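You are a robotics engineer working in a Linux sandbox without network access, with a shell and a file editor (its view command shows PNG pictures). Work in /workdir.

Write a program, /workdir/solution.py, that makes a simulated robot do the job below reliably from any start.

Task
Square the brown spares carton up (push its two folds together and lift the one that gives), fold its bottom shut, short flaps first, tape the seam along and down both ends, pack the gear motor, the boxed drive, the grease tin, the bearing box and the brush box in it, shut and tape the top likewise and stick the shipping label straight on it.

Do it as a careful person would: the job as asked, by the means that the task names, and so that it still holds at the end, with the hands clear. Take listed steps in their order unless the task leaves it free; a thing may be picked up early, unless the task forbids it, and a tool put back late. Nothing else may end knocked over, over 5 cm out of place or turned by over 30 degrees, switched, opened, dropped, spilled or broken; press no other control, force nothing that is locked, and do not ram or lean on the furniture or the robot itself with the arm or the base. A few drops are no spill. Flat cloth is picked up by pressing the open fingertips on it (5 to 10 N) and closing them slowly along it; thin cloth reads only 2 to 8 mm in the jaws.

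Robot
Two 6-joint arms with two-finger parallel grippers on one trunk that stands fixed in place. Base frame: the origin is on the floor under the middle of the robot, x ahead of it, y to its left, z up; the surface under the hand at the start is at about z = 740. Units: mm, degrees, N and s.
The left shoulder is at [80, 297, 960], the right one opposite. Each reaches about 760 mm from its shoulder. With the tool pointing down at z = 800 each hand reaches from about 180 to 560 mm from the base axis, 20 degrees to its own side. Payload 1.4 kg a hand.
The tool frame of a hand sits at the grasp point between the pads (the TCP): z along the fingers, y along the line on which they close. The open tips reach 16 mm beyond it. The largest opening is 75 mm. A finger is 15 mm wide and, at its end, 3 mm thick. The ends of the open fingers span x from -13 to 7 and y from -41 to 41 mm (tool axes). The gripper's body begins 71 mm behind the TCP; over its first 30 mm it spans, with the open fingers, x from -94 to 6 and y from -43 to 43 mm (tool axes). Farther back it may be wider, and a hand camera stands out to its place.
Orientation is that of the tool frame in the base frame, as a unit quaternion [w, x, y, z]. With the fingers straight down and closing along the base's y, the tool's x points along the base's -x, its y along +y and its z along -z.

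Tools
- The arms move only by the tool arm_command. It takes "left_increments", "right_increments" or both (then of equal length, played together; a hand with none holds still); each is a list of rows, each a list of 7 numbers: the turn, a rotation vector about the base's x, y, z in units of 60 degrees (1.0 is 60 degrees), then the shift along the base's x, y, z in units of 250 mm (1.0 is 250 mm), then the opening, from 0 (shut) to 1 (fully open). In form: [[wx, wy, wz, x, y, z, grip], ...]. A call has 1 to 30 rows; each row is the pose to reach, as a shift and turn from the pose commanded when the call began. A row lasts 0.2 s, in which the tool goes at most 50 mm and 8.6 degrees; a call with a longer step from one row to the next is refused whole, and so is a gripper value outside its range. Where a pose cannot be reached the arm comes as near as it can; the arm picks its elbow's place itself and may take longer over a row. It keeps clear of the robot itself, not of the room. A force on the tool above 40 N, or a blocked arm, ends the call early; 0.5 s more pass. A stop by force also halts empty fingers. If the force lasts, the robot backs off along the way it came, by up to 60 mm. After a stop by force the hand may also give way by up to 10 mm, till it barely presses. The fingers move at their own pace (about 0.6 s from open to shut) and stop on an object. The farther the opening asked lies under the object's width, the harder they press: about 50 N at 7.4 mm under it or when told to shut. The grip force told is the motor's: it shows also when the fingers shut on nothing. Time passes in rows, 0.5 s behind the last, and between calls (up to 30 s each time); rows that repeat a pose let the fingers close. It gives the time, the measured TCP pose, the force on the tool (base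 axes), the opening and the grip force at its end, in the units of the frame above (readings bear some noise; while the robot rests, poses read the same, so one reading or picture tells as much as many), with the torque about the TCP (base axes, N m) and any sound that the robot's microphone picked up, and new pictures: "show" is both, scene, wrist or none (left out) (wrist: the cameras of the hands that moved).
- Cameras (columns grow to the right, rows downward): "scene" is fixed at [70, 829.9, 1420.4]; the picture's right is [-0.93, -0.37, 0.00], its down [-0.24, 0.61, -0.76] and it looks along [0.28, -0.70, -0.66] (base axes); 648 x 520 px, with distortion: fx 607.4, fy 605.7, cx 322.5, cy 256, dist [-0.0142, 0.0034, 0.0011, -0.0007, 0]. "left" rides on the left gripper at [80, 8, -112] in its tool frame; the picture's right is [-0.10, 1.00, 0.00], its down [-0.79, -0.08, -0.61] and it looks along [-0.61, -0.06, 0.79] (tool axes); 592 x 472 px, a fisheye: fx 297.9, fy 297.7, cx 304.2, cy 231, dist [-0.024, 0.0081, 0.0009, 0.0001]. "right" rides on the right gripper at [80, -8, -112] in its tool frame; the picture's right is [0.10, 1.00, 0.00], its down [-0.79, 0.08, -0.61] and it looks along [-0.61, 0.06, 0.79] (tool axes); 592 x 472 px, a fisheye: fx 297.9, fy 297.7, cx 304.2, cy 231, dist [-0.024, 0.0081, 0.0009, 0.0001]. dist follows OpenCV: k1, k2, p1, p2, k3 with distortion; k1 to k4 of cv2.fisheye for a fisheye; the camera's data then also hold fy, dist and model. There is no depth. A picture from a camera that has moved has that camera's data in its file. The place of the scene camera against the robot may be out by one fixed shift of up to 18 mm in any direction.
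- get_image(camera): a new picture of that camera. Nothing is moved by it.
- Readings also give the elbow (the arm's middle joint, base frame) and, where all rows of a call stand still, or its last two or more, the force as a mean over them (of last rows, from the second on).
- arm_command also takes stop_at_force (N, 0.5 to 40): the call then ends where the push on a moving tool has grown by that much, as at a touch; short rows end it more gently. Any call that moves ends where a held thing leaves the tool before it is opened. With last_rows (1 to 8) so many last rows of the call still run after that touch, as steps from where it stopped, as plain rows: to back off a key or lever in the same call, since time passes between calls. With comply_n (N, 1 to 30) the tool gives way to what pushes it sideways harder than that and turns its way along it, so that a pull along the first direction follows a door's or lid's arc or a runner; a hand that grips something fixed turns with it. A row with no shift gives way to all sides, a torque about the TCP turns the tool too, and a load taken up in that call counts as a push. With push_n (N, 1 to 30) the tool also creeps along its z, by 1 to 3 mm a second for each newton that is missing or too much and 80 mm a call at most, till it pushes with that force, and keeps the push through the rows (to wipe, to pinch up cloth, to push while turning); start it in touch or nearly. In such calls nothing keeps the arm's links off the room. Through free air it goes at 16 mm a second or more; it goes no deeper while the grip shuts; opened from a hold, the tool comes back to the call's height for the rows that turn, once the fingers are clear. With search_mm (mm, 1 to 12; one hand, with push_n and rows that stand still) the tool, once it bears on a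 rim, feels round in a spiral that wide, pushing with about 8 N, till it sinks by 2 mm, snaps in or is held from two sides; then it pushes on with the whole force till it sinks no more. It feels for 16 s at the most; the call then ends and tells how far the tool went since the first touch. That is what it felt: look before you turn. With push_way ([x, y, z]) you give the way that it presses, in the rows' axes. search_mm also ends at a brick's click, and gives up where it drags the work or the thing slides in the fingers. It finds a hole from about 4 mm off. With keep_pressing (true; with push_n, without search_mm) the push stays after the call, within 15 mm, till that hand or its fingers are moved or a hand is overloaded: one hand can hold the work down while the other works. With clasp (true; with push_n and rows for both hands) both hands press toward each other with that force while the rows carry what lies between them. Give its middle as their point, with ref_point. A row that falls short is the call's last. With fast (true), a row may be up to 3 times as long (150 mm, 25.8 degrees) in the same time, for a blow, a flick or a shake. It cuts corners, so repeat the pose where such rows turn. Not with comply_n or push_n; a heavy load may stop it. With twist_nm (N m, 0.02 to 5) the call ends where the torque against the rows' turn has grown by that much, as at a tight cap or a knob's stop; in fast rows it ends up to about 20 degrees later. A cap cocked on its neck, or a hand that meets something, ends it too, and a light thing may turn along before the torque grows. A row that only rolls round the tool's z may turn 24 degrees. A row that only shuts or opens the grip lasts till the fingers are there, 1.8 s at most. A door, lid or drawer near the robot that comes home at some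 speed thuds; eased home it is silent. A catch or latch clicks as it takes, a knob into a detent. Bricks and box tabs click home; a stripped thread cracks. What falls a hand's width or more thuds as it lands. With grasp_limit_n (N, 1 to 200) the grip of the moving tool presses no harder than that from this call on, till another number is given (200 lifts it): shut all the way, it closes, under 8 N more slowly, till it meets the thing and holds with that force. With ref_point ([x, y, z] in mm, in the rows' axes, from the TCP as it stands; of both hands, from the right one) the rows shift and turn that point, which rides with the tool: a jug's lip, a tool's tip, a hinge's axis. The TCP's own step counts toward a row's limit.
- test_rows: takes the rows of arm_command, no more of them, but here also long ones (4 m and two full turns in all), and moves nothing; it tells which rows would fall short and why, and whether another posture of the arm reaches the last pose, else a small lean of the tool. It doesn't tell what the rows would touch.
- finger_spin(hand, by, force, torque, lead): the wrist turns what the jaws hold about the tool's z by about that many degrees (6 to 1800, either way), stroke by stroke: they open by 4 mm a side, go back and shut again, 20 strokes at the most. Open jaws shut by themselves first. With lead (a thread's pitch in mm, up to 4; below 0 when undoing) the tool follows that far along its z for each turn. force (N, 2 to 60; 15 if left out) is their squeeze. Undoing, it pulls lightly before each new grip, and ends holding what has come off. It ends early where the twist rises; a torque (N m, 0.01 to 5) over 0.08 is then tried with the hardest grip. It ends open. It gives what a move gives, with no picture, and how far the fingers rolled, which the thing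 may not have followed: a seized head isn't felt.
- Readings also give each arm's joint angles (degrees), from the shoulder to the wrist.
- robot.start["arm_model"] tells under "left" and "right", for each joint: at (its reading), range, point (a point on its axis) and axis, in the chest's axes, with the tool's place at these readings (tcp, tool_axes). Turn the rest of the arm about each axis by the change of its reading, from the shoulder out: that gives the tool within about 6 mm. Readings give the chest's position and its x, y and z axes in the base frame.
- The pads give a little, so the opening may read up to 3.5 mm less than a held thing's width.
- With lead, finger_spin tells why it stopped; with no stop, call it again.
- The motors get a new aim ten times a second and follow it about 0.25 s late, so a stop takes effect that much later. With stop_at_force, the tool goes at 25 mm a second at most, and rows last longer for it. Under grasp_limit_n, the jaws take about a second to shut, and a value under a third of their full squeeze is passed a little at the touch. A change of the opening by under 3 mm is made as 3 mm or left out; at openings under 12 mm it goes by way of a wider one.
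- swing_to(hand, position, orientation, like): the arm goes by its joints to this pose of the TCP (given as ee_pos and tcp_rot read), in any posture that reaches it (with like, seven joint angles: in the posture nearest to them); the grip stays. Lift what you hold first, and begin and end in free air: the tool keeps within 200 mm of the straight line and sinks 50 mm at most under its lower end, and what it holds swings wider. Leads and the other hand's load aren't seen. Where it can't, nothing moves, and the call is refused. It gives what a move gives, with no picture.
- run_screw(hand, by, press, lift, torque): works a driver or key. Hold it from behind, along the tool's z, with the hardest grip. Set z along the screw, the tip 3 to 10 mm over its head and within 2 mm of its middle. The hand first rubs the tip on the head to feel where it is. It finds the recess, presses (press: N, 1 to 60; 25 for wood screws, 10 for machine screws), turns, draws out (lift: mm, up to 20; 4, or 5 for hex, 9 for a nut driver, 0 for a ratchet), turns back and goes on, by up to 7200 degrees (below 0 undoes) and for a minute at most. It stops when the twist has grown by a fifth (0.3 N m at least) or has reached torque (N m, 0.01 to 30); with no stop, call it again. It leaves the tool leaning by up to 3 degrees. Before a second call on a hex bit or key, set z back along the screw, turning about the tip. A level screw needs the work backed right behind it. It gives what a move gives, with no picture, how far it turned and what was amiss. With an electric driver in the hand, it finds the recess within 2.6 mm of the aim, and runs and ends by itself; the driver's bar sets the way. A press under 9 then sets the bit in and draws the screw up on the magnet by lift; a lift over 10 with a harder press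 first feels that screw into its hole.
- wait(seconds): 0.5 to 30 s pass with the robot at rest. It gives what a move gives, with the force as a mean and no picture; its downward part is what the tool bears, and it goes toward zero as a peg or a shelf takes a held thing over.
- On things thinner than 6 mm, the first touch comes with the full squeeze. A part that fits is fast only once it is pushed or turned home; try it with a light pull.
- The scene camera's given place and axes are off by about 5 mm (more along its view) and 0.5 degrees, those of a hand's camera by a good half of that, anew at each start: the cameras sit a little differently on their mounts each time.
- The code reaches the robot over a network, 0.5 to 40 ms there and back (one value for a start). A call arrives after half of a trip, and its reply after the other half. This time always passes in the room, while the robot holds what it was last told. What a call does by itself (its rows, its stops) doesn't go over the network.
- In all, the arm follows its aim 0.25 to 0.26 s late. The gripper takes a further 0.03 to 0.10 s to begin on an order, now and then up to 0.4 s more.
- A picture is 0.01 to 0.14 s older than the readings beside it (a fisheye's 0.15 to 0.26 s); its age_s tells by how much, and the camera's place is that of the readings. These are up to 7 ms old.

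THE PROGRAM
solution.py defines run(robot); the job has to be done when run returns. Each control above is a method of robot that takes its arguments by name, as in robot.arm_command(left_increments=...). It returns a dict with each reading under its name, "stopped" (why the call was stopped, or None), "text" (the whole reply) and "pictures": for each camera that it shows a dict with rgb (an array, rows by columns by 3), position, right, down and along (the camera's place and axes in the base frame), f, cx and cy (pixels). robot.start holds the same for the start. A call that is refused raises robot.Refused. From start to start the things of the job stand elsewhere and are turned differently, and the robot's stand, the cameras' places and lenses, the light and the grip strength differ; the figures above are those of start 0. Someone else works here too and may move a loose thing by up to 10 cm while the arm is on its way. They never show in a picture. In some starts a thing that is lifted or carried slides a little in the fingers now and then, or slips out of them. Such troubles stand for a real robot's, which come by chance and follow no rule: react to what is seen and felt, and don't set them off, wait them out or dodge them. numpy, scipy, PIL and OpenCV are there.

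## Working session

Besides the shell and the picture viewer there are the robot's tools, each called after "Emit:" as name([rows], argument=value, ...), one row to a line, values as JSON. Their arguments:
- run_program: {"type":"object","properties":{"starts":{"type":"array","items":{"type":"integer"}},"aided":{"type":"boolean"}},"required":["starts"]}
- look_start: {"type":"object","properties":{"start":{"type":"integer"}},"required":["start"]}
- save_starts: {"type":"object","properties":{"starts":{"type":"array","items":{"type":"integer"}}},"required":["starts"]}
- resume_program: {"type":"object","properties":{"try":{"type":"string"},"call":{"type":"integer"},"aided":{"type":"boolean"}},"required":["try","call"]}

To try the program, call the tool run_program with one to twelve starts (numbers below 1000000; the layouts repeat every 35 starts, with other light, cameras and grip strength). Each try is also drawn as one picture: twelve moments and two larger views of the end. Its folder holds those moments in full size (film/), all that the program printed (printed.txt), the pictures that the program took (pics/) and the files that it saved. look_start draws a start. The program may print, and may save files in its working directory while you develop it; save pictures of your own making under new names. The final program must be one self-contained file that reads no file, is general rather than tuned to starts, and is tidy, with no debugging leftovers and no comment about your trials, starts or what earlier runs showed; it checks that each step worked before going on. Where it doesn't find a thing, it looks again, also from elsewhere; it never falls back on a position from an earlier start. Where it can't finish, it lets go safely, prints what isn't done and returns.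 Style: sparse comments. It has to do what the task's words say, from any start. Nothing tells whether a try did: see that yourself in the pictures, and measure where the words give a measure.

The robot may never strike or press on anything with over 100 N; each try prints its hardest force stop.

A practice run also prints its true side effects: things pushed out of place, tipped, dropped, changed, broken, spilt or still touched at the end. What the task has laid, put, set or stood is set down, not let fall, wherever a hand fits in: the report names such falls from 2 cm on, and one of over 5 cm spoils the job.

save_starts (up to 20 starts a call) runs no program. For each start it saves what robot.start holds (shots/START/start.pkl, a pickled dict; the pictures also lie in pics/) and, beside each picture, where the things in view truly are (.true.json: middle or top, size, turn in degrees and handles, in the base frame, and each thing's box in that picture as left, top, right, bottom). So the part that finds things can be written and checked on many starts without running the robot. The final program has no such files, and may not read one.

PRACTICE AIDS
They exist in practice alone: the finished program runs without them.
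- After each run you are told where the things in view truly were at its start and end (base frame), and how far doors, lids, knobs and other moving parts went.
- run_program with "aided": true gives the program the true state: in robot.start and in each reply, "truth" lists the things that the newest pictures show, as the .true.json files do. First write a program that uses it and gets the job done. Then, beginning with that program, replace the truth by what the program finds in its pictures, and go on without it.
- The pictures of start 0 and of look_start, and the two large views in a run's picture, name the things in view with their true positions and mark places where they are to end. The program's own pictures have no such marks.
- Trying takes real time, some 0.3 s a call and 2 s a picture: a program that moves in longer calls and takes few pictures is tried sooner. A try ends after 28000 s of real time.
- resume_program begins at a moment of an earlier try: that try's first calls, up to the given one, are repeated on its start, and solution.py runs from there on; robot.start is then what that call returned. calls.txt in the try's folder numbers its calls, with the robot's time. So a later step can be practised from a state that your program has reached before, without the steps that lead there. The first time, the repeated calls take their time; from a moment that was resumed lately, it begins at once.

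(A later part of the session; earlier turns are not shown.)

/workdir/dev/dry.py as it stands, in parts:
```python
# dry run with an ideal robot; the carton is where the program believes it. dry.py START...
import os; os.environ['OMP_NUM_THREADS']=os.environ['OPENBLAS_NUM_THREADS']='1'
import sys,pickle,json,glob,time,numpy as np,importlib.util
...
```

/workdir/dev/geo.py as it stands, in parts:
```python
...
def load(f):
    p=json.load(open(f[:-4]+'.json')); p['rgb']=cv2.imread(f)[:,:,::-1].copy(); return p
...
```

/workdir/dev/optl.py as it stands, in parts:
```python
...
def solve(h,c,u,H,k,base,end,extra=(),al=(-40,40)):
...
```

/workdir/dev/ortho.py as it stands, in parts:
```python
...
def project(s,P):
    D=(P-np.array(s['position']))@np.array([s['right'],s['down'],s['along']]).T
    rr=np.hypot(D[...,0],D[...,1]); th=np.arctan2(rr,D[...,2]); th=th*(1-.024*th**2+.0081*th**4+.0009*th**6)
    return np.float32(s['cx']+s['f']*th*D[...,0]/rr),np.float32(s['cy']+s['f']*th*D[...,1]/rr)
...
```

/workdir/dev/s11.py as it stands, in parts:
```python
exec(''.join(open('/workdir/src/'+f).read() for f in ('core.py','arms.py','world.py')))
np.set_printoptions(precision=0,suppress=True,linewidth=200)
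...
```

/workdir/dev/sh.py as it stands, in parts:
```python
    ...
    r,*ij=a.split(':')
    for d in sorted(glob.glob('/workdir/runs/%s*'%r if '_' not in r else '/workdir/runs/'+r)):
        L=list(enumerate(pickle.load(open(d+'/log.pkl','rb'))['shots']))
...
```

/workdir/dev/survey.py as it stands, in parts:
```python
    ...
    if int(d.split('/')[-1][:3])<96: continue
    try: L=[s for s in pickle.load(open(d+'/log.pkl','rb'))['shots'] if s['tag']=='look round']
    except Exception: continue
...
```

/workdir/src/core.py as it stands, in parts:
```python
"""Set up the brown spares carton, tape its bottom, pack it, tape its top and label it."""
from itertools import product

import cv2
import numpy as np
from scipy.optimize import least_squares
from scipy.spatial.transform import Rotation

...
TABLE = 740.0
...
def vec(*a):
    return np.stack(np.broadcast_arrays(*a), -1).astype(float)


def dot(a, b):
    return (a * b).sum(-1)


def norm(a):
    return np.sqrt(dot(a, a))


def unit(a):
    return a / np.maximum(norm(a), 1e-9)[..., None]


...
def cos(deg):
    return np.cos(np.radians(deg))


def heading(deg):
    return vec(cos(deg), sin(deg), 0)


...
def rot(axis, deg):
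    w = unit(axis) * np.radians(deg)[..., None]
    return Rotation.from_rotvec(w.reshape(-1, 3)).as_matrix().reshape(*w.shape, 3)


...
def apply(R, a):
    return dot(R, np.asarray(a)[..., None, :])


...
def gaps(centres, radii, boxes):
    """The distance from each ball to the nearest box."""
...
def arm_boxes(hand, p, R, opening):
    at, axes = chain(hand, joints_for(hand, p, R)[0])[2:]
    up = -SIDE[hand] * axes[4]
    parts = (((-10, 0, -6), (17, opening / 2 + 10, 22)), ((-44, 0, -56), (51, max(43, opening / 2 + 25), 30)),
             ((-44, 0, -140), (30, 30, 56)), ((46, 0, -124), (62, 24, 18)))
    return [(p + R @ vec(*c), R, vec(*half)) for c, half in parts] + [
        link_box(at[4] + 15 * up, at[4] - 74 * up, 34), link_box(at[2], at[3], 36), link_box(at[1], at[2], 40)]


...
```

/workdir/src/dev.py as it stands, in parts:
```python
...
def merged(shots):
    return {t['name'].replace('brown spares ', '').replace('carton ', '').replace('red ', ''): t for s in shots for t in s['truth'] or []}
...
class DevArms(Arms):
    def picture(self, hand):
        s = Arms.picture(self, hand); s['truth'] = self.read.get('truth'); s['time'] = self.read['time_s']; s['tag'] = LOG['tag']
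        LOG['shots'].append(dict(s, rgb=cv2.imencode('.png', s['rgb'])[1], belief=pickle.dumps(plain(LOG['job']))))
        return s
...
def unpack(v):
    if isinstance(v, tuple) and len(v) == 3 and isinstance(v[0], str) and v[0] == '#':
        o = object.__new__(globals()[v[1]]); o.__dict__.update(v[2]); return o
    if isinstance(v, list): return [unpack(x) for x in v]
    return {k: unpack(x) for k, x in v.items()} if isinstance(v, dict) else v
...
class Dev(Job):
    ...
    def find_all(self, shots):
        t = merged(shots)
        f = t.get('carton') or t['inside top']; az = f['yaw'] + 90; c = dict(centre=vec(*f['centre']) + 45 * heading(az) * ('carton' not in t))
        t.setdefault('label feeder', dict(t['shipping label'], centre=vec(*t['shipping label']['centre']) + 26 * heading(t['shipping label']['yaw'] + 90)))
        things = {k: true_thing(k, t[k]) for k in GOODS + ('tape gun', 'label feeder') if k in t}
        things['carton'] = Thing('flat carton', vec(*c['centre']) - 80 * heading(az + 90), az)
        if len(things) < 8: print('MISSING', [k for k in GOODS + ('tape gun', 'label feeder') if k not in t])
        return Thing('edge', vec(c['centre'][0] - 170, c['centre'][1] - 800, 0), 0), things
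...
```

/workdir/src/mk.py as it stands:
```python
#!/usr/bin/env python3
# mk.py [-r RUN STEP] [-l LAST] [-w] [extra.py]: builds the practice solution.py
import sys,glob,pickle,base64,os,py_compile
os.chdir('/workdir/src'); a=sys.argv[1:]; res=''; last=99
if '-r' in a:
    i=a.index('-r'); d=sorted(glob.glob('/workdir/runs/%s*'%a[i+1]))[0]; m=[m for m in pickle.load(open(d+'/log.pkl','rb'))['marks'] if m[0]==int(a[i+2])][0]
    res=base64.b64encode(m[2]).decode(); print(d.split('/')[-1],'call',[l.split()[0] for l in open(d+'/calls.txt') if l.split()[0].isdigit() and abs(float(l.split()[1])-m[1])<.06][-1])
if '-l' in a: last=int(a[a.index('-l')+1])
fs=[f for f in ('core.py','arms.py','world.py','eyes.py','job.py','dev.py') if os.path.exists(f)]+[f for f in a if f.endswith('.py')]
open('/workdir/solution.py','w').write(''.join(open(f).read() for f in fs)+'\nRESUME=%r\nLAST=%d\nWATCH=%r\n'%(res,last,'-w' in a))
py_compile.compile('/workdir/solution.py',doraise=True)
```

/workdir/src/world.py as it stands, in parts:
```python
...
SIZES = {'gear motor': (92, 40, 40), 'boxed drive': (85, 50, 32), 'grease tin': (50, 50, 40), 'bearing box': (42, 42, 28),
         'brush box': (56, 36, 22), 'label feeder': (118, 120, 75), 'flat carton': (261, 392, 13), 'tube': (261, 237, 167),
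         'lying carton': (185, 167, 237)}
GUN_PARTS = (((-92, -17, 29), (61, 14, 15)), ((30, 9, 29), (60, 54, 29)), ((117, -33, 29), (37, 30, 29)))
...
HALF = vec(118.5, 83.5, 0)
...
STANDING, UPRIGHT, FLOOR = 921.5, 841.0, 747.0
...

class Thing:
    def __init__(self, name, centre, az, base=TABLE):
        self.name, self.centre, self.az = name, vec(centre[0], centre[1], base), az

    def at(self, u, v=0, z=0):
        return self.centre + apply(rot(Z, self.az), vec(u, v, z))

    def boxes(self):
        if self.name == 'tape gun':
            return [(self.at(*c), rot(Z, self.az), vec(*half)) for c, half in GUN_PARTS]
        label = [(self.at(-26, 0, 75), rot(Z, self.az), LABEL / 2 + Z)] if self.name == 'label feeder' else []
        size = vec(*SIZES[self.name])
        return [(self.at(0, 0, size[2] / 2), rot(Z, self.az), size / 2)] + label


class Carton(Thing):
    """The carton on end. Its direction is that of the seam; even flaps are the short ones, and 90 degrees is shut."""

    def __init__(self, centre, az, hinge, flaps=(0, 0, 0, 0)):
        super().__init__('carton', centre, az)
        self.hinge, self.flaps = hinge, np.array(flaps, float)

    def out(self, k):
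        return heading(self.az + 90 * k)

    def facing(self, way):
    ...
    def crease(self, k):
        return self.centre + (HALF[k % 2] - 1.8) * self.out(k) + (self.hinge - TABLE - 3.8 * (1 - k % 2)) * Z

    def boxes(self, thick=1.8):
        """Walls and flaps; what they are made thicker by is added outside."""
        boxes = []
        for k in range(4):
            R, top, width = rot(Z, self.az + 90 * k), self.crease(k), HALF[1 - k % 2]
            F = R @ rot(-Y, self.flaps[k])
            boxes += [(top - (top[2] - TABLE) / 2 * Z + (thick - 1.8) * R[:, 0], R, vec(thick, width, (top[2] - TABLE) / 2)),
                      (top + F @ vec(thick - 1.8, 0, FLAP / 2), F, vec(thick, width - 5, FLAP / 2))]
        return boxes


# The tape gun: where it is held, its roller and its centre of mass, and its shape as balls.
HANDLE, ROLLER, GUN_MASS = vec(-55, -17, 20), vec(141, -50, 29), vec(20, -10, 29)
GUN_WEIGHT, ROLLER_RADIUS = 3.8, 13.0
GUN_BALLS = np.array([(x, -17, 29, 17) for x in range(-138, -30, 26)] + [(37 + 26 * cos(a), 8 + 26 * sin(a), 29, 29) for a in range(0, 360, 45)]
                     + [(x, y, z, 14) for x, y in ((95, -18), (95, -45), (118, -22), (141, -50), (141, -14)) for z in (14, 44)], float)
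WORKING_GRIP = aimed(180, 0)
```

View /tmp/m.png

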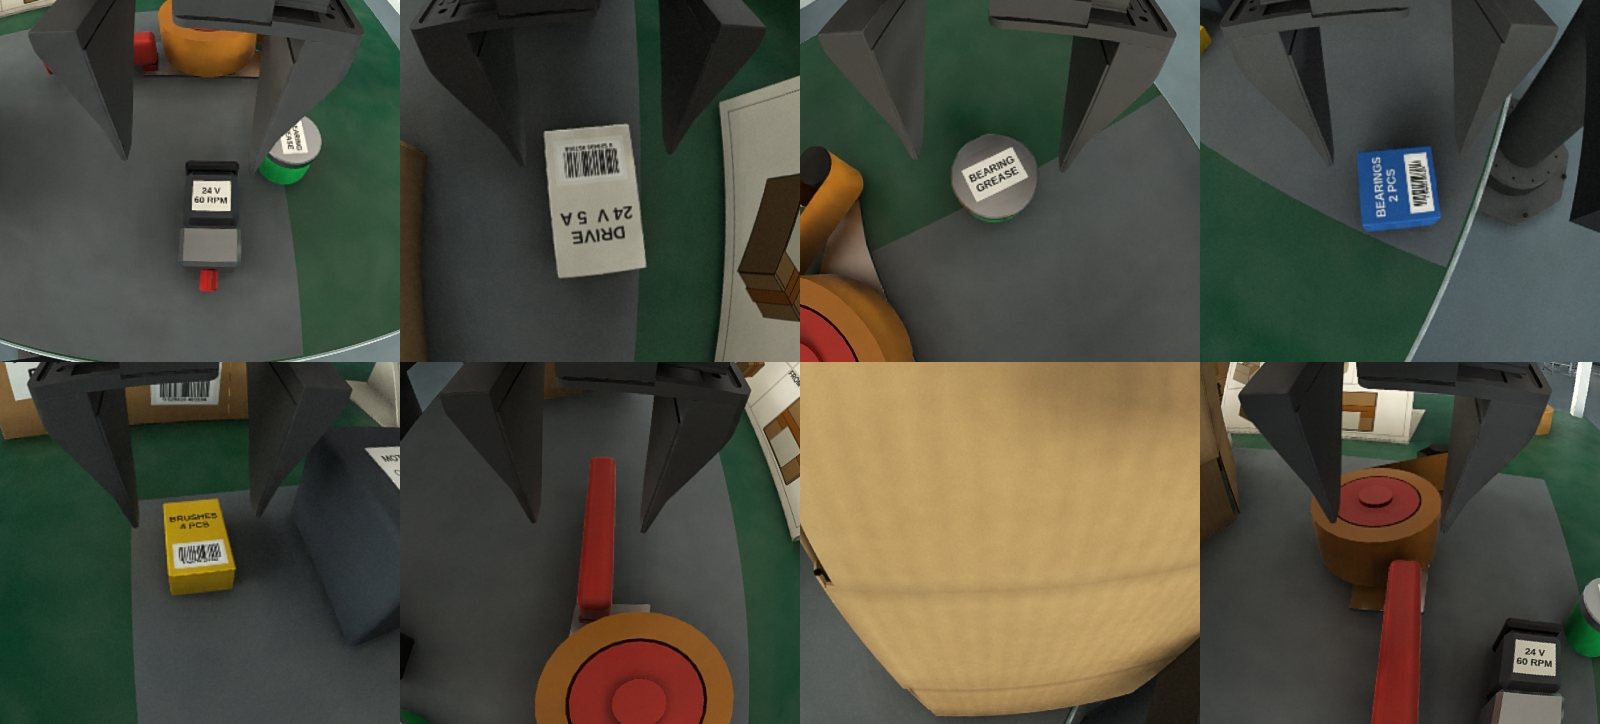

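```bash
cd /workdir/src; python3 - <<'E'
s=open('core.py').read()
s=s.replace("from itertools import product\n","from copy import copy\nfrom itertools import product\n").replace("from scipy.optimize import least_squares\n","")
s=s.replace("""    parts = (((-10, 0, -6), (17, opening / 2 + 10, 22)), ((-44, 0, -56), (51, max(43, opening / 2 + 25), 30)),
             ((-44, 0, -140), (30, 30, 56)), ((46, 0, -124), (62, 24, 18)))
""","""    parts = [((x, s * (opening / 2 + y), z), (dx, y, dz)) for s in (1, -1)
             for x, y, z, dx, dz in ((-5, 3.5, 7, 12, 9), (-15, 7, -12, 22, 10), (-40, 13, -46, 47, 24))]
    parts += [((-44, 0, -78), (51, 45, 10)), ((-44, 0, -140), (30, 30, 56)), ((46, 0, -124), (62, 24, 18))]
""")
open('core.py','w').write(s)

s=open('world.py').read()
s=s.replace("""        return [(self.at(0, 0, size[2] / 2), rot(Z, self.az), size / 2)] + label
""","""        return [(self.at(0, 0, size[2] / 2), rot(Z, self.az), size / 2)] + label

    def outline(self):
        \"\"\"The boxes that make up what a camera sees of the thing.\"\"\"
        if self.name not in OUTLINES:
            return self.boxes()
        return [(self.at(*c), rot(Z, self.az + turn), vec(*half)) for c, half, turn in OUTLINES[self.name]]

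    def varied(self, x):
        thing = copy(self)
        thing.centre, thing.az = self.centre + vec(*x[:2], 0), self.az + x[2]
        return thing
""")
s=s.replace("""

class Thing:""","""

def drum(centre, radius, height):
    return [(centre, (radius * .983, radius * .263, height / 2), turn) for turn in range(0, 180, 30)]


OUTLINES = {'gear motor': [((-19.5, 0, 20), (26.5, 19.5, 19.5), 0), ((21, 0, 20), (14, 19.5, 19.5), 0), ((40.5, 0, 20), (5.5, 5, 5), 0)],
            'grease tin': drum((0, 0, 20), 25, 40),
            'tape gun': [((-93, -17, 29), (60, 11, 13), 0)] + drum((37, 8, 29), 53, 48),
            'label feeder': [((-26, 0, 75), (57, 38, .2), 0)],
            'flat carton': [((0, 0, 6), (50.5, 198, 4.5), 0), ((0, 0, 6), (130.5, 194, 4.5), 0)]}


class Thing:""",1)
s=s.replace("self.hinge, self.flaps = hinge, np.array(flaps, float)","self.hinge, self.flaps, self.shear = hinge, np.array(flaps, float), 0.0")
s=s.replace("""            R, top, width = rot(Z, self.az + 90 * k), self.crease(k), HALF[1 - k % 2]
""","""            R, top, width = rot(Z, self.az + 90 * k + self.shear * (1 - k % 2)), self.crease(k), HALF[1 - k % 2]
            top = self.centre + rot(Z, self.shear * (k % 2)) @ (top - self.centre)
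""")
s=s.replace("""        return boxes


# The tape gun""","""        return boxes

    def varied(self, x):
        carton = super().varied(x)
        carton.shear, carton.flaps = self.shear + x[3], self.flaps + x[4:]
        return carton

    def outline(self):
        bottom = [(self.at(0, 0, 4), rot(Z, self.az), vec(117, 82, 3))] if self.hinge == UPRIGHT else []
        return self.boxes() + bottom


class Lying(Thing):
    \"\"\"The carton on its side with an open end toward the robot: the tube on a long wall, or the taped one on a short wall.\"\"\"
    shear = 0.0

    def outline(self):
        length, _, height = SIZES[self.name]
        erect = Carton((0, 0), *((90, STANDING) if self.name == 'tube' else (0, UPRIGHT)))
        erect.shear = self.shear
        A = rot(Z, self.az) @ rot(-Y, 90)
        return [(self.at(length / 2, 0, height / 2 * cos(self.shear)) + A @ (c - TABLE * Z), A @ R, half) for c, R, half in erect.outline()]

    def varied(self, x):
        thing = super().varied(x)
        thing.shear = self.shear + x[3]
        return thing


# The tape gun""")
open('world.py','w').write(s)
E
cat > eyes.py <<'E'


# Seeing. A thing is found by its colours, and then its outline is fitted to the edges in the pictures.

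def ramp(x, zero, one):
    return np.clip((x - zero) / (one - zero), 0, 1)


def stacked(boxes):
    return [np.array(part) for part in zip(*boxes)]


def edge_marks(boxes, step):
    """Points along the boxes' edges, as their box, the axis along the edge, and their place in half sizes."""
    marks = [(i, axis, *np.roll((t, a, b), axis)) for i, (_, _, half) in enumerate(boxes) for axis in range(3)
             for n in [int(2 * half[axis] / step + .5)] for t in (2 * np.arange(n) + 1) / max(n, 1) - 1 for a in (-1, 1) for b in (-1, 1)]
    marks = np.array(marks)
    return marks[:, 0].astype(int), marks[:, 1].astype(int), marks[:, 2:]


def marked(boxes, marks):
    middle, axes, half = (part[marks[0]] for part in stacked(boxes))
    return middle + apply(axes, half * marks[2])


def cast(origin, rays, boxes):
    """How far each ray goes to the first box, and the normal of the face that it meets."""
    middle, axes, half = stacked(boxes)
    start = np.einsum('bi,bij->jb', origin - middle, axes)[:, None]
    slope = 1 / (rays @ axes.transpose(2, 1, 0) + 1e-12)
    centre, reach = -start * slope, half.T[:, None] * np.abs(slope)
    enter = (centre - reach).max(0)
    enter[(enter < 0) | (enter > (centre + reach).min(0))] = 1e6
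    ray, box = np.arange(len(rays)), enter.argmin(1)
    return enter[ray, box], axes[box, :, (centre - reach)[:, ray, box].argmax(0)]


class View:
    """A hand camera's picture. `error` is the turn about the TCP and the shift by which the hand is off its readings."""
    DOUBT = vec(3, 3, 3, 2.5, 2.5, 2.5)

    def __init__(self, shot):
        self.shot, self.error = shot, np.zeros(6)
        self.pivot, self.axes = shot['poses'][shot['hand']][0], np.column_stack([shot['right'], shot['down'], shot['along']])
        logs = np.log(cv2.GaussianBlur(np.float32(shot['rgb']), (0, 0), .7) + 6)
        rows, columns = logs.shape[:2]
        grey = np.median(logs[-50:-7, columns // 2 - 40:columns // 2 + 50], (0, 1))  # the gripper's body
        r, g, b = np.moveaxis(logs - grey + grey.mean(), -1, 0)
        light, warm, green = (r + g + b) / 3, r - b, g - (r + b) / 2
        self.tones = np.dstack([light, .7 * warm, green])
        self.free = self.unhidden(rows, columns) * (light > 2.4)
        plain = ramp(np.hypot(warm, 2 * green), .45, .25)
        table = vec(*np.meshgrid(np.arange(340, 620, 8), np.arange(-400, 500, 8)), TABLE)
        lights, usable = self.sample(light, table), self.sample(plain * self.free, table) > .9
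        mat = np.median(lights[usable]) if usable.sum() > 30 else np.median(light[plain * self.free > .9])
        even = np.float32((np.abs(light - mat) < .3) * plain * self.free)
        mat = mat + cv2.blur(even * (light - mat), (90, 90)) / (cv2.blur(even, (90, 90)) + .02)
        bright = (light - mat) / np.clip(5.56 - mat, .3, .8)
        yellow, red = ramp(green - .2 * warm, .1, .2) * ramp(warm, .8, 1.1), ramp(-green, .1, .3) * ramp(warm, .3, .7)
        tin, cloth = ramp(green + .5 * warm, .5, .7) * ramp(warm, .2, 0), ramp(green - .3 * warm, .08, .2) * ramp(warm, .15, 0)
        card = ramp(warm - 1.2 * np.abs(green - .13 * warm), .15, .5) * (1 - yellow) * (1 - red)
        ground = np.maximum(ramp(np.hypot(warm, 2 * green), .7, .3) * ramp(light - mat, -.6, -.3) * ramp(bright, .45, .15),
                            cloth * (1 - tin) * ramp(bright, .45, .15))
        self.colours = dict(card=card, yellow=yellow, red=red, tin=tin, blue=ramp(-warm, .4, .8) * ramp(green, .35, .2),
                            white=plain * ramp(bright, .35, .7), dark=ramp(np.abs(warm) + np.abs(green), .5, .3) * ramp(mat - light, .35, .7),
                            gun=np.maximum(red, card * ramp(warm, .5, 1.1)), tape=card * ramp(warm, 1.15, 1.45), cloth=cloth, any=1 - ground)

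    def unhidden(self, rows, columns):
        """The part of the picture that no arm covers."""
        free = np.ones((rows, columns), np.uint8)
        for hand, pose in self.shot['poses'].items():
            for box in arm_boxes(hand, *pose):
                points = marked([box], edge_marks([box], max(box[2]) / 2.5)) - self.shot['position']
                ahead = points[unit(points) @ self.axes[:, 2] > .15]
                if len(ahead) > 2 and gaps(self.shot['position'], 0, [box]) > 5:
                    cv2.fillConvexPoly(free, cv2.convexHull(np.int32(self.project(ahead + self.shot['position']))), 0)
        return np.float32(cv2.erode(free, np.ones((5, 5), np.uint8)))

    def camera(self, error=None):
        error = self.error if error is None else error
        R = rot(error[:3], norm(error[:3]))
        return self.pivot + R @ (self.shot['position'] - self.pivot) + error[3:], R @ self.axes

    def project(self, points, error=None):
        (place, axes), shot = self.camera(error), self.shot
        x, y, z = np.moveaxis((points - place) @ axes, -1, 0)
        r = np.hypot(x, y) + 1e-9
        angle = np.minimum(np.arctan2(r, z), 1.7)
        scale = angle * np.polyval([*shot['dist'][3::-1], 1], angle ** 2) / r
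        return vec(shot['cx'] + shot['f'] * scale * x, shot['cy'] + shot['fy'] * scale * y)

    def sample(self, image, points):
        """The picture at a grid of points."""
        return cv2.remap(np.float32(image), np.float32(self.project(points)), None, cv2.INTER_LINEAR)


class Fit:
    """Fits a thing's outline, and if `loose` the hands' errors too, to the edges in some views."""

    def __init__(self, views, thing, spread, loose=True, others=()):
        self.views, self.guess, self.others = views, thing, list(others)
        self.spread = np.concatenate([spread] + [View.DOUBT * (1 if loose else 1e-4)] * len(views))
        self.prior = np.concatenate([np.zeros(len(spread))] + [view.error for view in views])
        self.x, self.count = self.prior.copy(), len(spread)
        self.marks = edge_marks(thing.outline(), 9 if thing.name in CARTONS else 4)
        colour = 'card' if thing.name in CARTONS else {'tape gun': 'gun', 'label feeder': 'white'}.get(thing.name, 'any')
        self.images = [np.float32(np.dstack([view.colours[colour], view.tones])) for view in views]

    @property
    def thing(self):
        return self.guess.varied(self.x[:self.count])

    @property
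    def errors(self):
        return self.x[self.count:].reshape(-1, 6)

    def edges(self, reach):
        """For each view: the marks in sight, their normals in the picture, their weights, and how like an edge it looks along the normals."""
        boxes = self.thing.outline()
        points, along = marked(boxes, self.marks), stacked(boxes)[1][self.marks[0], :, self.marks[1]]
        for view, error, image in zip(self.views, self.errors, self.images):
            eye = view.camera(error)[0]
            rays, far = unit(points - eye), norm(points - eye)
            seen = np.flatnonzero(cast(eye, rays, boxes + self.others)[0] > far - 1)
            across = unit(np.cross(rays[seen], along[seen]))
            (a, faces_a), (b, faces_b) = (cast(eye, unit(rays[seen] + s * .004 * across), boxes) for s in (1, -1))
            side = 1.0 * (a < 1e6) - (b < 1e6)
            pixels = view.project(points[seen], error)
            tangent = unit(view.project(points[seen] + along[seen], error) - pixels)
            normal = tangent[:, ::-1] * (1, -1)
            normal *= np.sign(dot(normal, view.project(points[seen] + across, error) - pixels))[:, None]
            keep = (side != 0) | (a < 1e6) & ((np.abs(dot(faces_a, faces_b)) < .8) | (np.abs(a - b) > .04 * far[seen]))
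            lines = np.float32(pixels[:, None] + np.arange(-reach - 2, reach + 3)[:, None] * normal[:, None])
            free = cv2.remap(view.free, lines, None, cv2.INTER_NEAREST)
            keep &= free[:, reach:reach + 5].all(1)
            line = cv2.remap(image, lines, None, cv2.INTER_LINEAR)
            step = (.4 * (line[:, 4:] - line[:, :-4]) + .6 * (line[:, 3:-1] - line[:, 1:-3])) * (free[:, 4:] * free[:, :-4])[..., None]
            contrast = norm(step[..., 1:])
            contrast = contrast / (contrast + .1)
            like = np.where(side[:, None] == 0, contrast, .7 * np.maximum(side[:, None] * step[..., 0], 0) + .3 * contrast)
            weight = np.where(side == 0, .4, 1) * norm(np.cross(rays[seen], along[seen]))
            yield seen[keep], normal[keep], weight[keep], like[keep]

    def support(self):
        """How much of the outline the pictures bear out: as a sum in which the rest counts against it, and as a share."""
        weight, like = (np.concatenate(part) for part in zip(*((w, like.max(1)) for _, _, w, like in self.edges(1))))
        return weight @ (like - .4), weight @ (like > .45) / (weight.sum() + 2)

    def refine(self, widths=(22, 15, 10, 7, 5, 3.5, 2.5, 2, 1.5)):
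        for width in widths:
            reach, steps = int(2 * width + 1), .2 * np.eye(len(self.x))
            moved = [marked(self.guess.varied((self.x + step)[:self.count]).outline(), self.marks) for step in (0 * self.x, *steps[:self.count])]
            slopes, offsets, weights = [], [], []
            for k, (seen, normal, weight, like) in enumerate(self.edges(reach)):
                view, error, rows = self.views[k], self.errors[k], np.arange(len(seen))
                peak = (like[:, 1:-1] >= like[:, :-2]) & (like[:, 1:-1] > like[:, 2:])
                vote = peak * like[:, 1:-1] ** 2 * np.exp(-.5 * (np.arange(1 - reach, reach) / width) ** 2)
                best = vote.argmax(1)
                before, at, after = (like[rows, best + i] for i in range(3))
                offsets.append(best + 1 - reach + np.clip((after - before) / (4 * at - 2 * before - 2 * after + 1e-6), -.5, .5))
                weights.append(weight * vote[rows, best])
                pixels, slope = view.project(moved[0][seen], error), np.zeros((len(seen), len(self.x)))
                for i in range(self.count):
                    slope[:, i] = dot(view.project(moved[i + 1][seen], error) - pixels, normal) / .2
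                for i in range(6):
                    slope[:, self.count + 6 * k + i] = dot(view.project(moved[0][seen], error + .2 * np.eye(6)[i]) - pixels, normal) / .2
                slopes.append(slope)
            J, r, w = (np.concatenate(part) for part in (slopes, offsets, weights))
            scale, change = max(1, width / 3), 0 * self.x
            for _ in range(5):
                Jw = J.T * w / (1 + ((r - J @ change) / scale / 1.5) ** 2) / scale ** 2 / 4
                change = np.linalg.solve(Jw @ J + np.diag(self.spread ** -2), Jw @ r - (self.x - self.prior) / self.spread ** 2)
            self.x = self.x + change
        return self

    def scan(self, i, values):
        """Tries values for one of the thing's numbers and keeps the best."""
        def support(value):
            self.x[i] = value
            return self.support()[0]

        self.x[i] = self.prior[i] = max(values, key=support)


CARTONS = ('flat carton', 'tube', 'carton', 'lying carton')
FINE = (5, 3.5, 2.5, 2, 1.5)
E
cat > ../dev/vt.py <<'E'
import os; os.environ['OMP_NUM_THREADS']=os.environ['OPENBLAS_NUM_THREADS']='1'
import glob,pickle,time,sys
for f in ('core','arms','world','eyes','job','dev'): exec(open('/workdir/src/%s.py'%f).read())
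cv2.setNumThreads(1)
def view(s): return View(dict(s,rgb=cv2.imdecode(s['rgb'],1)))
def shots(run,tag=None):
    return [s for d in sorted(glob.glob('/workdir/runs/%s'%run+('' if '_' in run else '*'))) for s in pickle.load(open(d+'/log.pkl','rb'))['shots'] if tag in (None,s['tag'])]
def belief(s):
    b=unpack(pickle.loads(s['belief']))
    for t in b['things'].values():
        if isinstance(t,Carton) and not hasattr(t,'shear'): t.shear=0.
    return b
def draw(fits,k=1,crop=None):
    ims={}
    for f in fits:
        P=marked(f.thing.outline(),f.marks)
        for v,e,(seen,n,w,like) in zip(f.views,f.errors,f.edges(1)):
            im=ims.setdefault(id(v),cv2.resize(np.uint8(v.shot['rgb'][...,::-1]*(.6+.4*v.free[...,None])),None,fx=k,fy=k,interpolation=cv2.INTER_CUBIC if k>=1 else cv2.INTER_AREA))
            for p,l in zip(v.project(P[seen],e),like.max(1)): cv2.circle(im,tuple(np.int32(((p+.5)*k-.5)*8)),8,(255,255,0) if l>.45 else (0,0,255),-1,8,3)
    return [np.ascontiguousarray(im[::-1,::-1]) for im in ims.values()]
def sheet(ims,c,name='/tmp/m.png'):
    ims=list(ims)
    while len(ims)%c: ims.append(ims[0]*0)
    cv2.imwrite(name,np.vstack([np.hstack(ims[i:i+c]) for i in range(0,len(ims),c)]))
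def true_flat(t):
    f = t.get('carton') or t['inside top']; az = f['yaw'] + 90
    return Thing('flat carton', vec(*f['centre']) + 45 * heading(az) * ('carton' not in t) - 80 * heading(az + 90), az)
E
cat > /tmp/a.py <<'E'
exec(open('/workdir/dev/vt.py').read())
ims=[]
for n in (0,1,2,3,4,6,7,8,9,10,11,12):
    S=pickle.load(open('/workdir/data/survey%d.pkl'%n,'rb')); t0=time.time(); V=[view(s) for s in S]; t1=time.time(); T=true_flat(merged(S))
    f=Fit(V,T.varied((15,-15,6)),(40,40,15)).refine((30,22,15,10,7,5,3.5,2.5,2,1.5))
    print(n,f.thing.centre-T.centre,'%.1f'%(f.thing.az-T.az),'%.0f %.2f'%f.support(),f.errors[:2].ravel(),'%.1f %.1f'%(t1-t0,time.time()-t1))
    if n in (2,8): ims+=draw([f],.8)
sheet(ims,4)
E
python3 /tmp/a.py
```

```text
0 [-6.5  2.4  0. ] -0.9 212 0.94 [ 1.5  0.8 -2.8  0.6 -1.2 -0.1  2.9  2.4  1.9  1.1  0.1 -1.3] 0.2 0.1
1 [-8.2  1.7  0. ] -0.3 256 0.94 [ 2.2  3.3 -2.1 -0.7  2.5  1.   0.9 -0.1 -1.   0.1 -2.6 -0.5] 0.2 0.1
2 [10.1 12.5  0. ] -0.9 205 0.91 [ 4.4 -6.6 -4.   0.6  0.3  0.2 -1.1  2.9  1.5  0.7  0.5 -1.1] 0.1 0.1Traceback (most recent call last):
  File "/tmp/a.py", line 4, in <module>
    S=pickle.load(open('/workdir/data/survey%d.pkl'%n,'rb')); t0=time.time(); V=[view(s) for s in S]; t1=time.time(); T=true_flat(merged(S))
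                                                                                                                        ~~~~~~~~~^^^^^^^^^^^
  File "<string>", line 26, in true_flat
KeyError: 'inside top'
```

View /tmp/m.png

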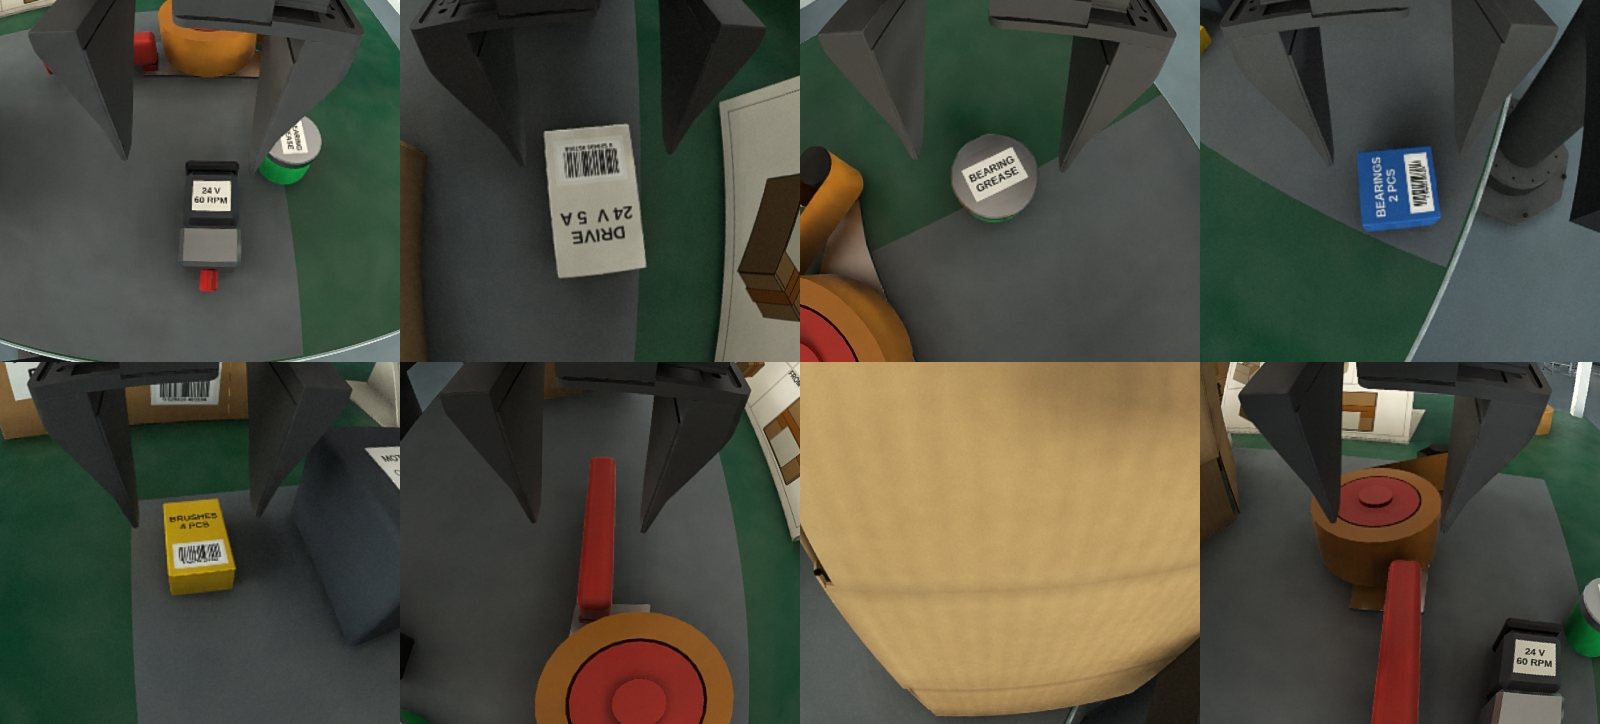

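```bash
cd /workdir; ls; wc -l src/*.py; cat mk.py
```

```text
__pycache__
data
dev
pics
runs
shots
solution.py
src
start0
  185 src/arms.py
  219 src/core.py
  144 src/dev.py
  186 src/eyes.py
  749 src/job.py
   11 src/mk.py
  116 src/world.py
 1610 totalcat: mk.py: No such file or directory
```

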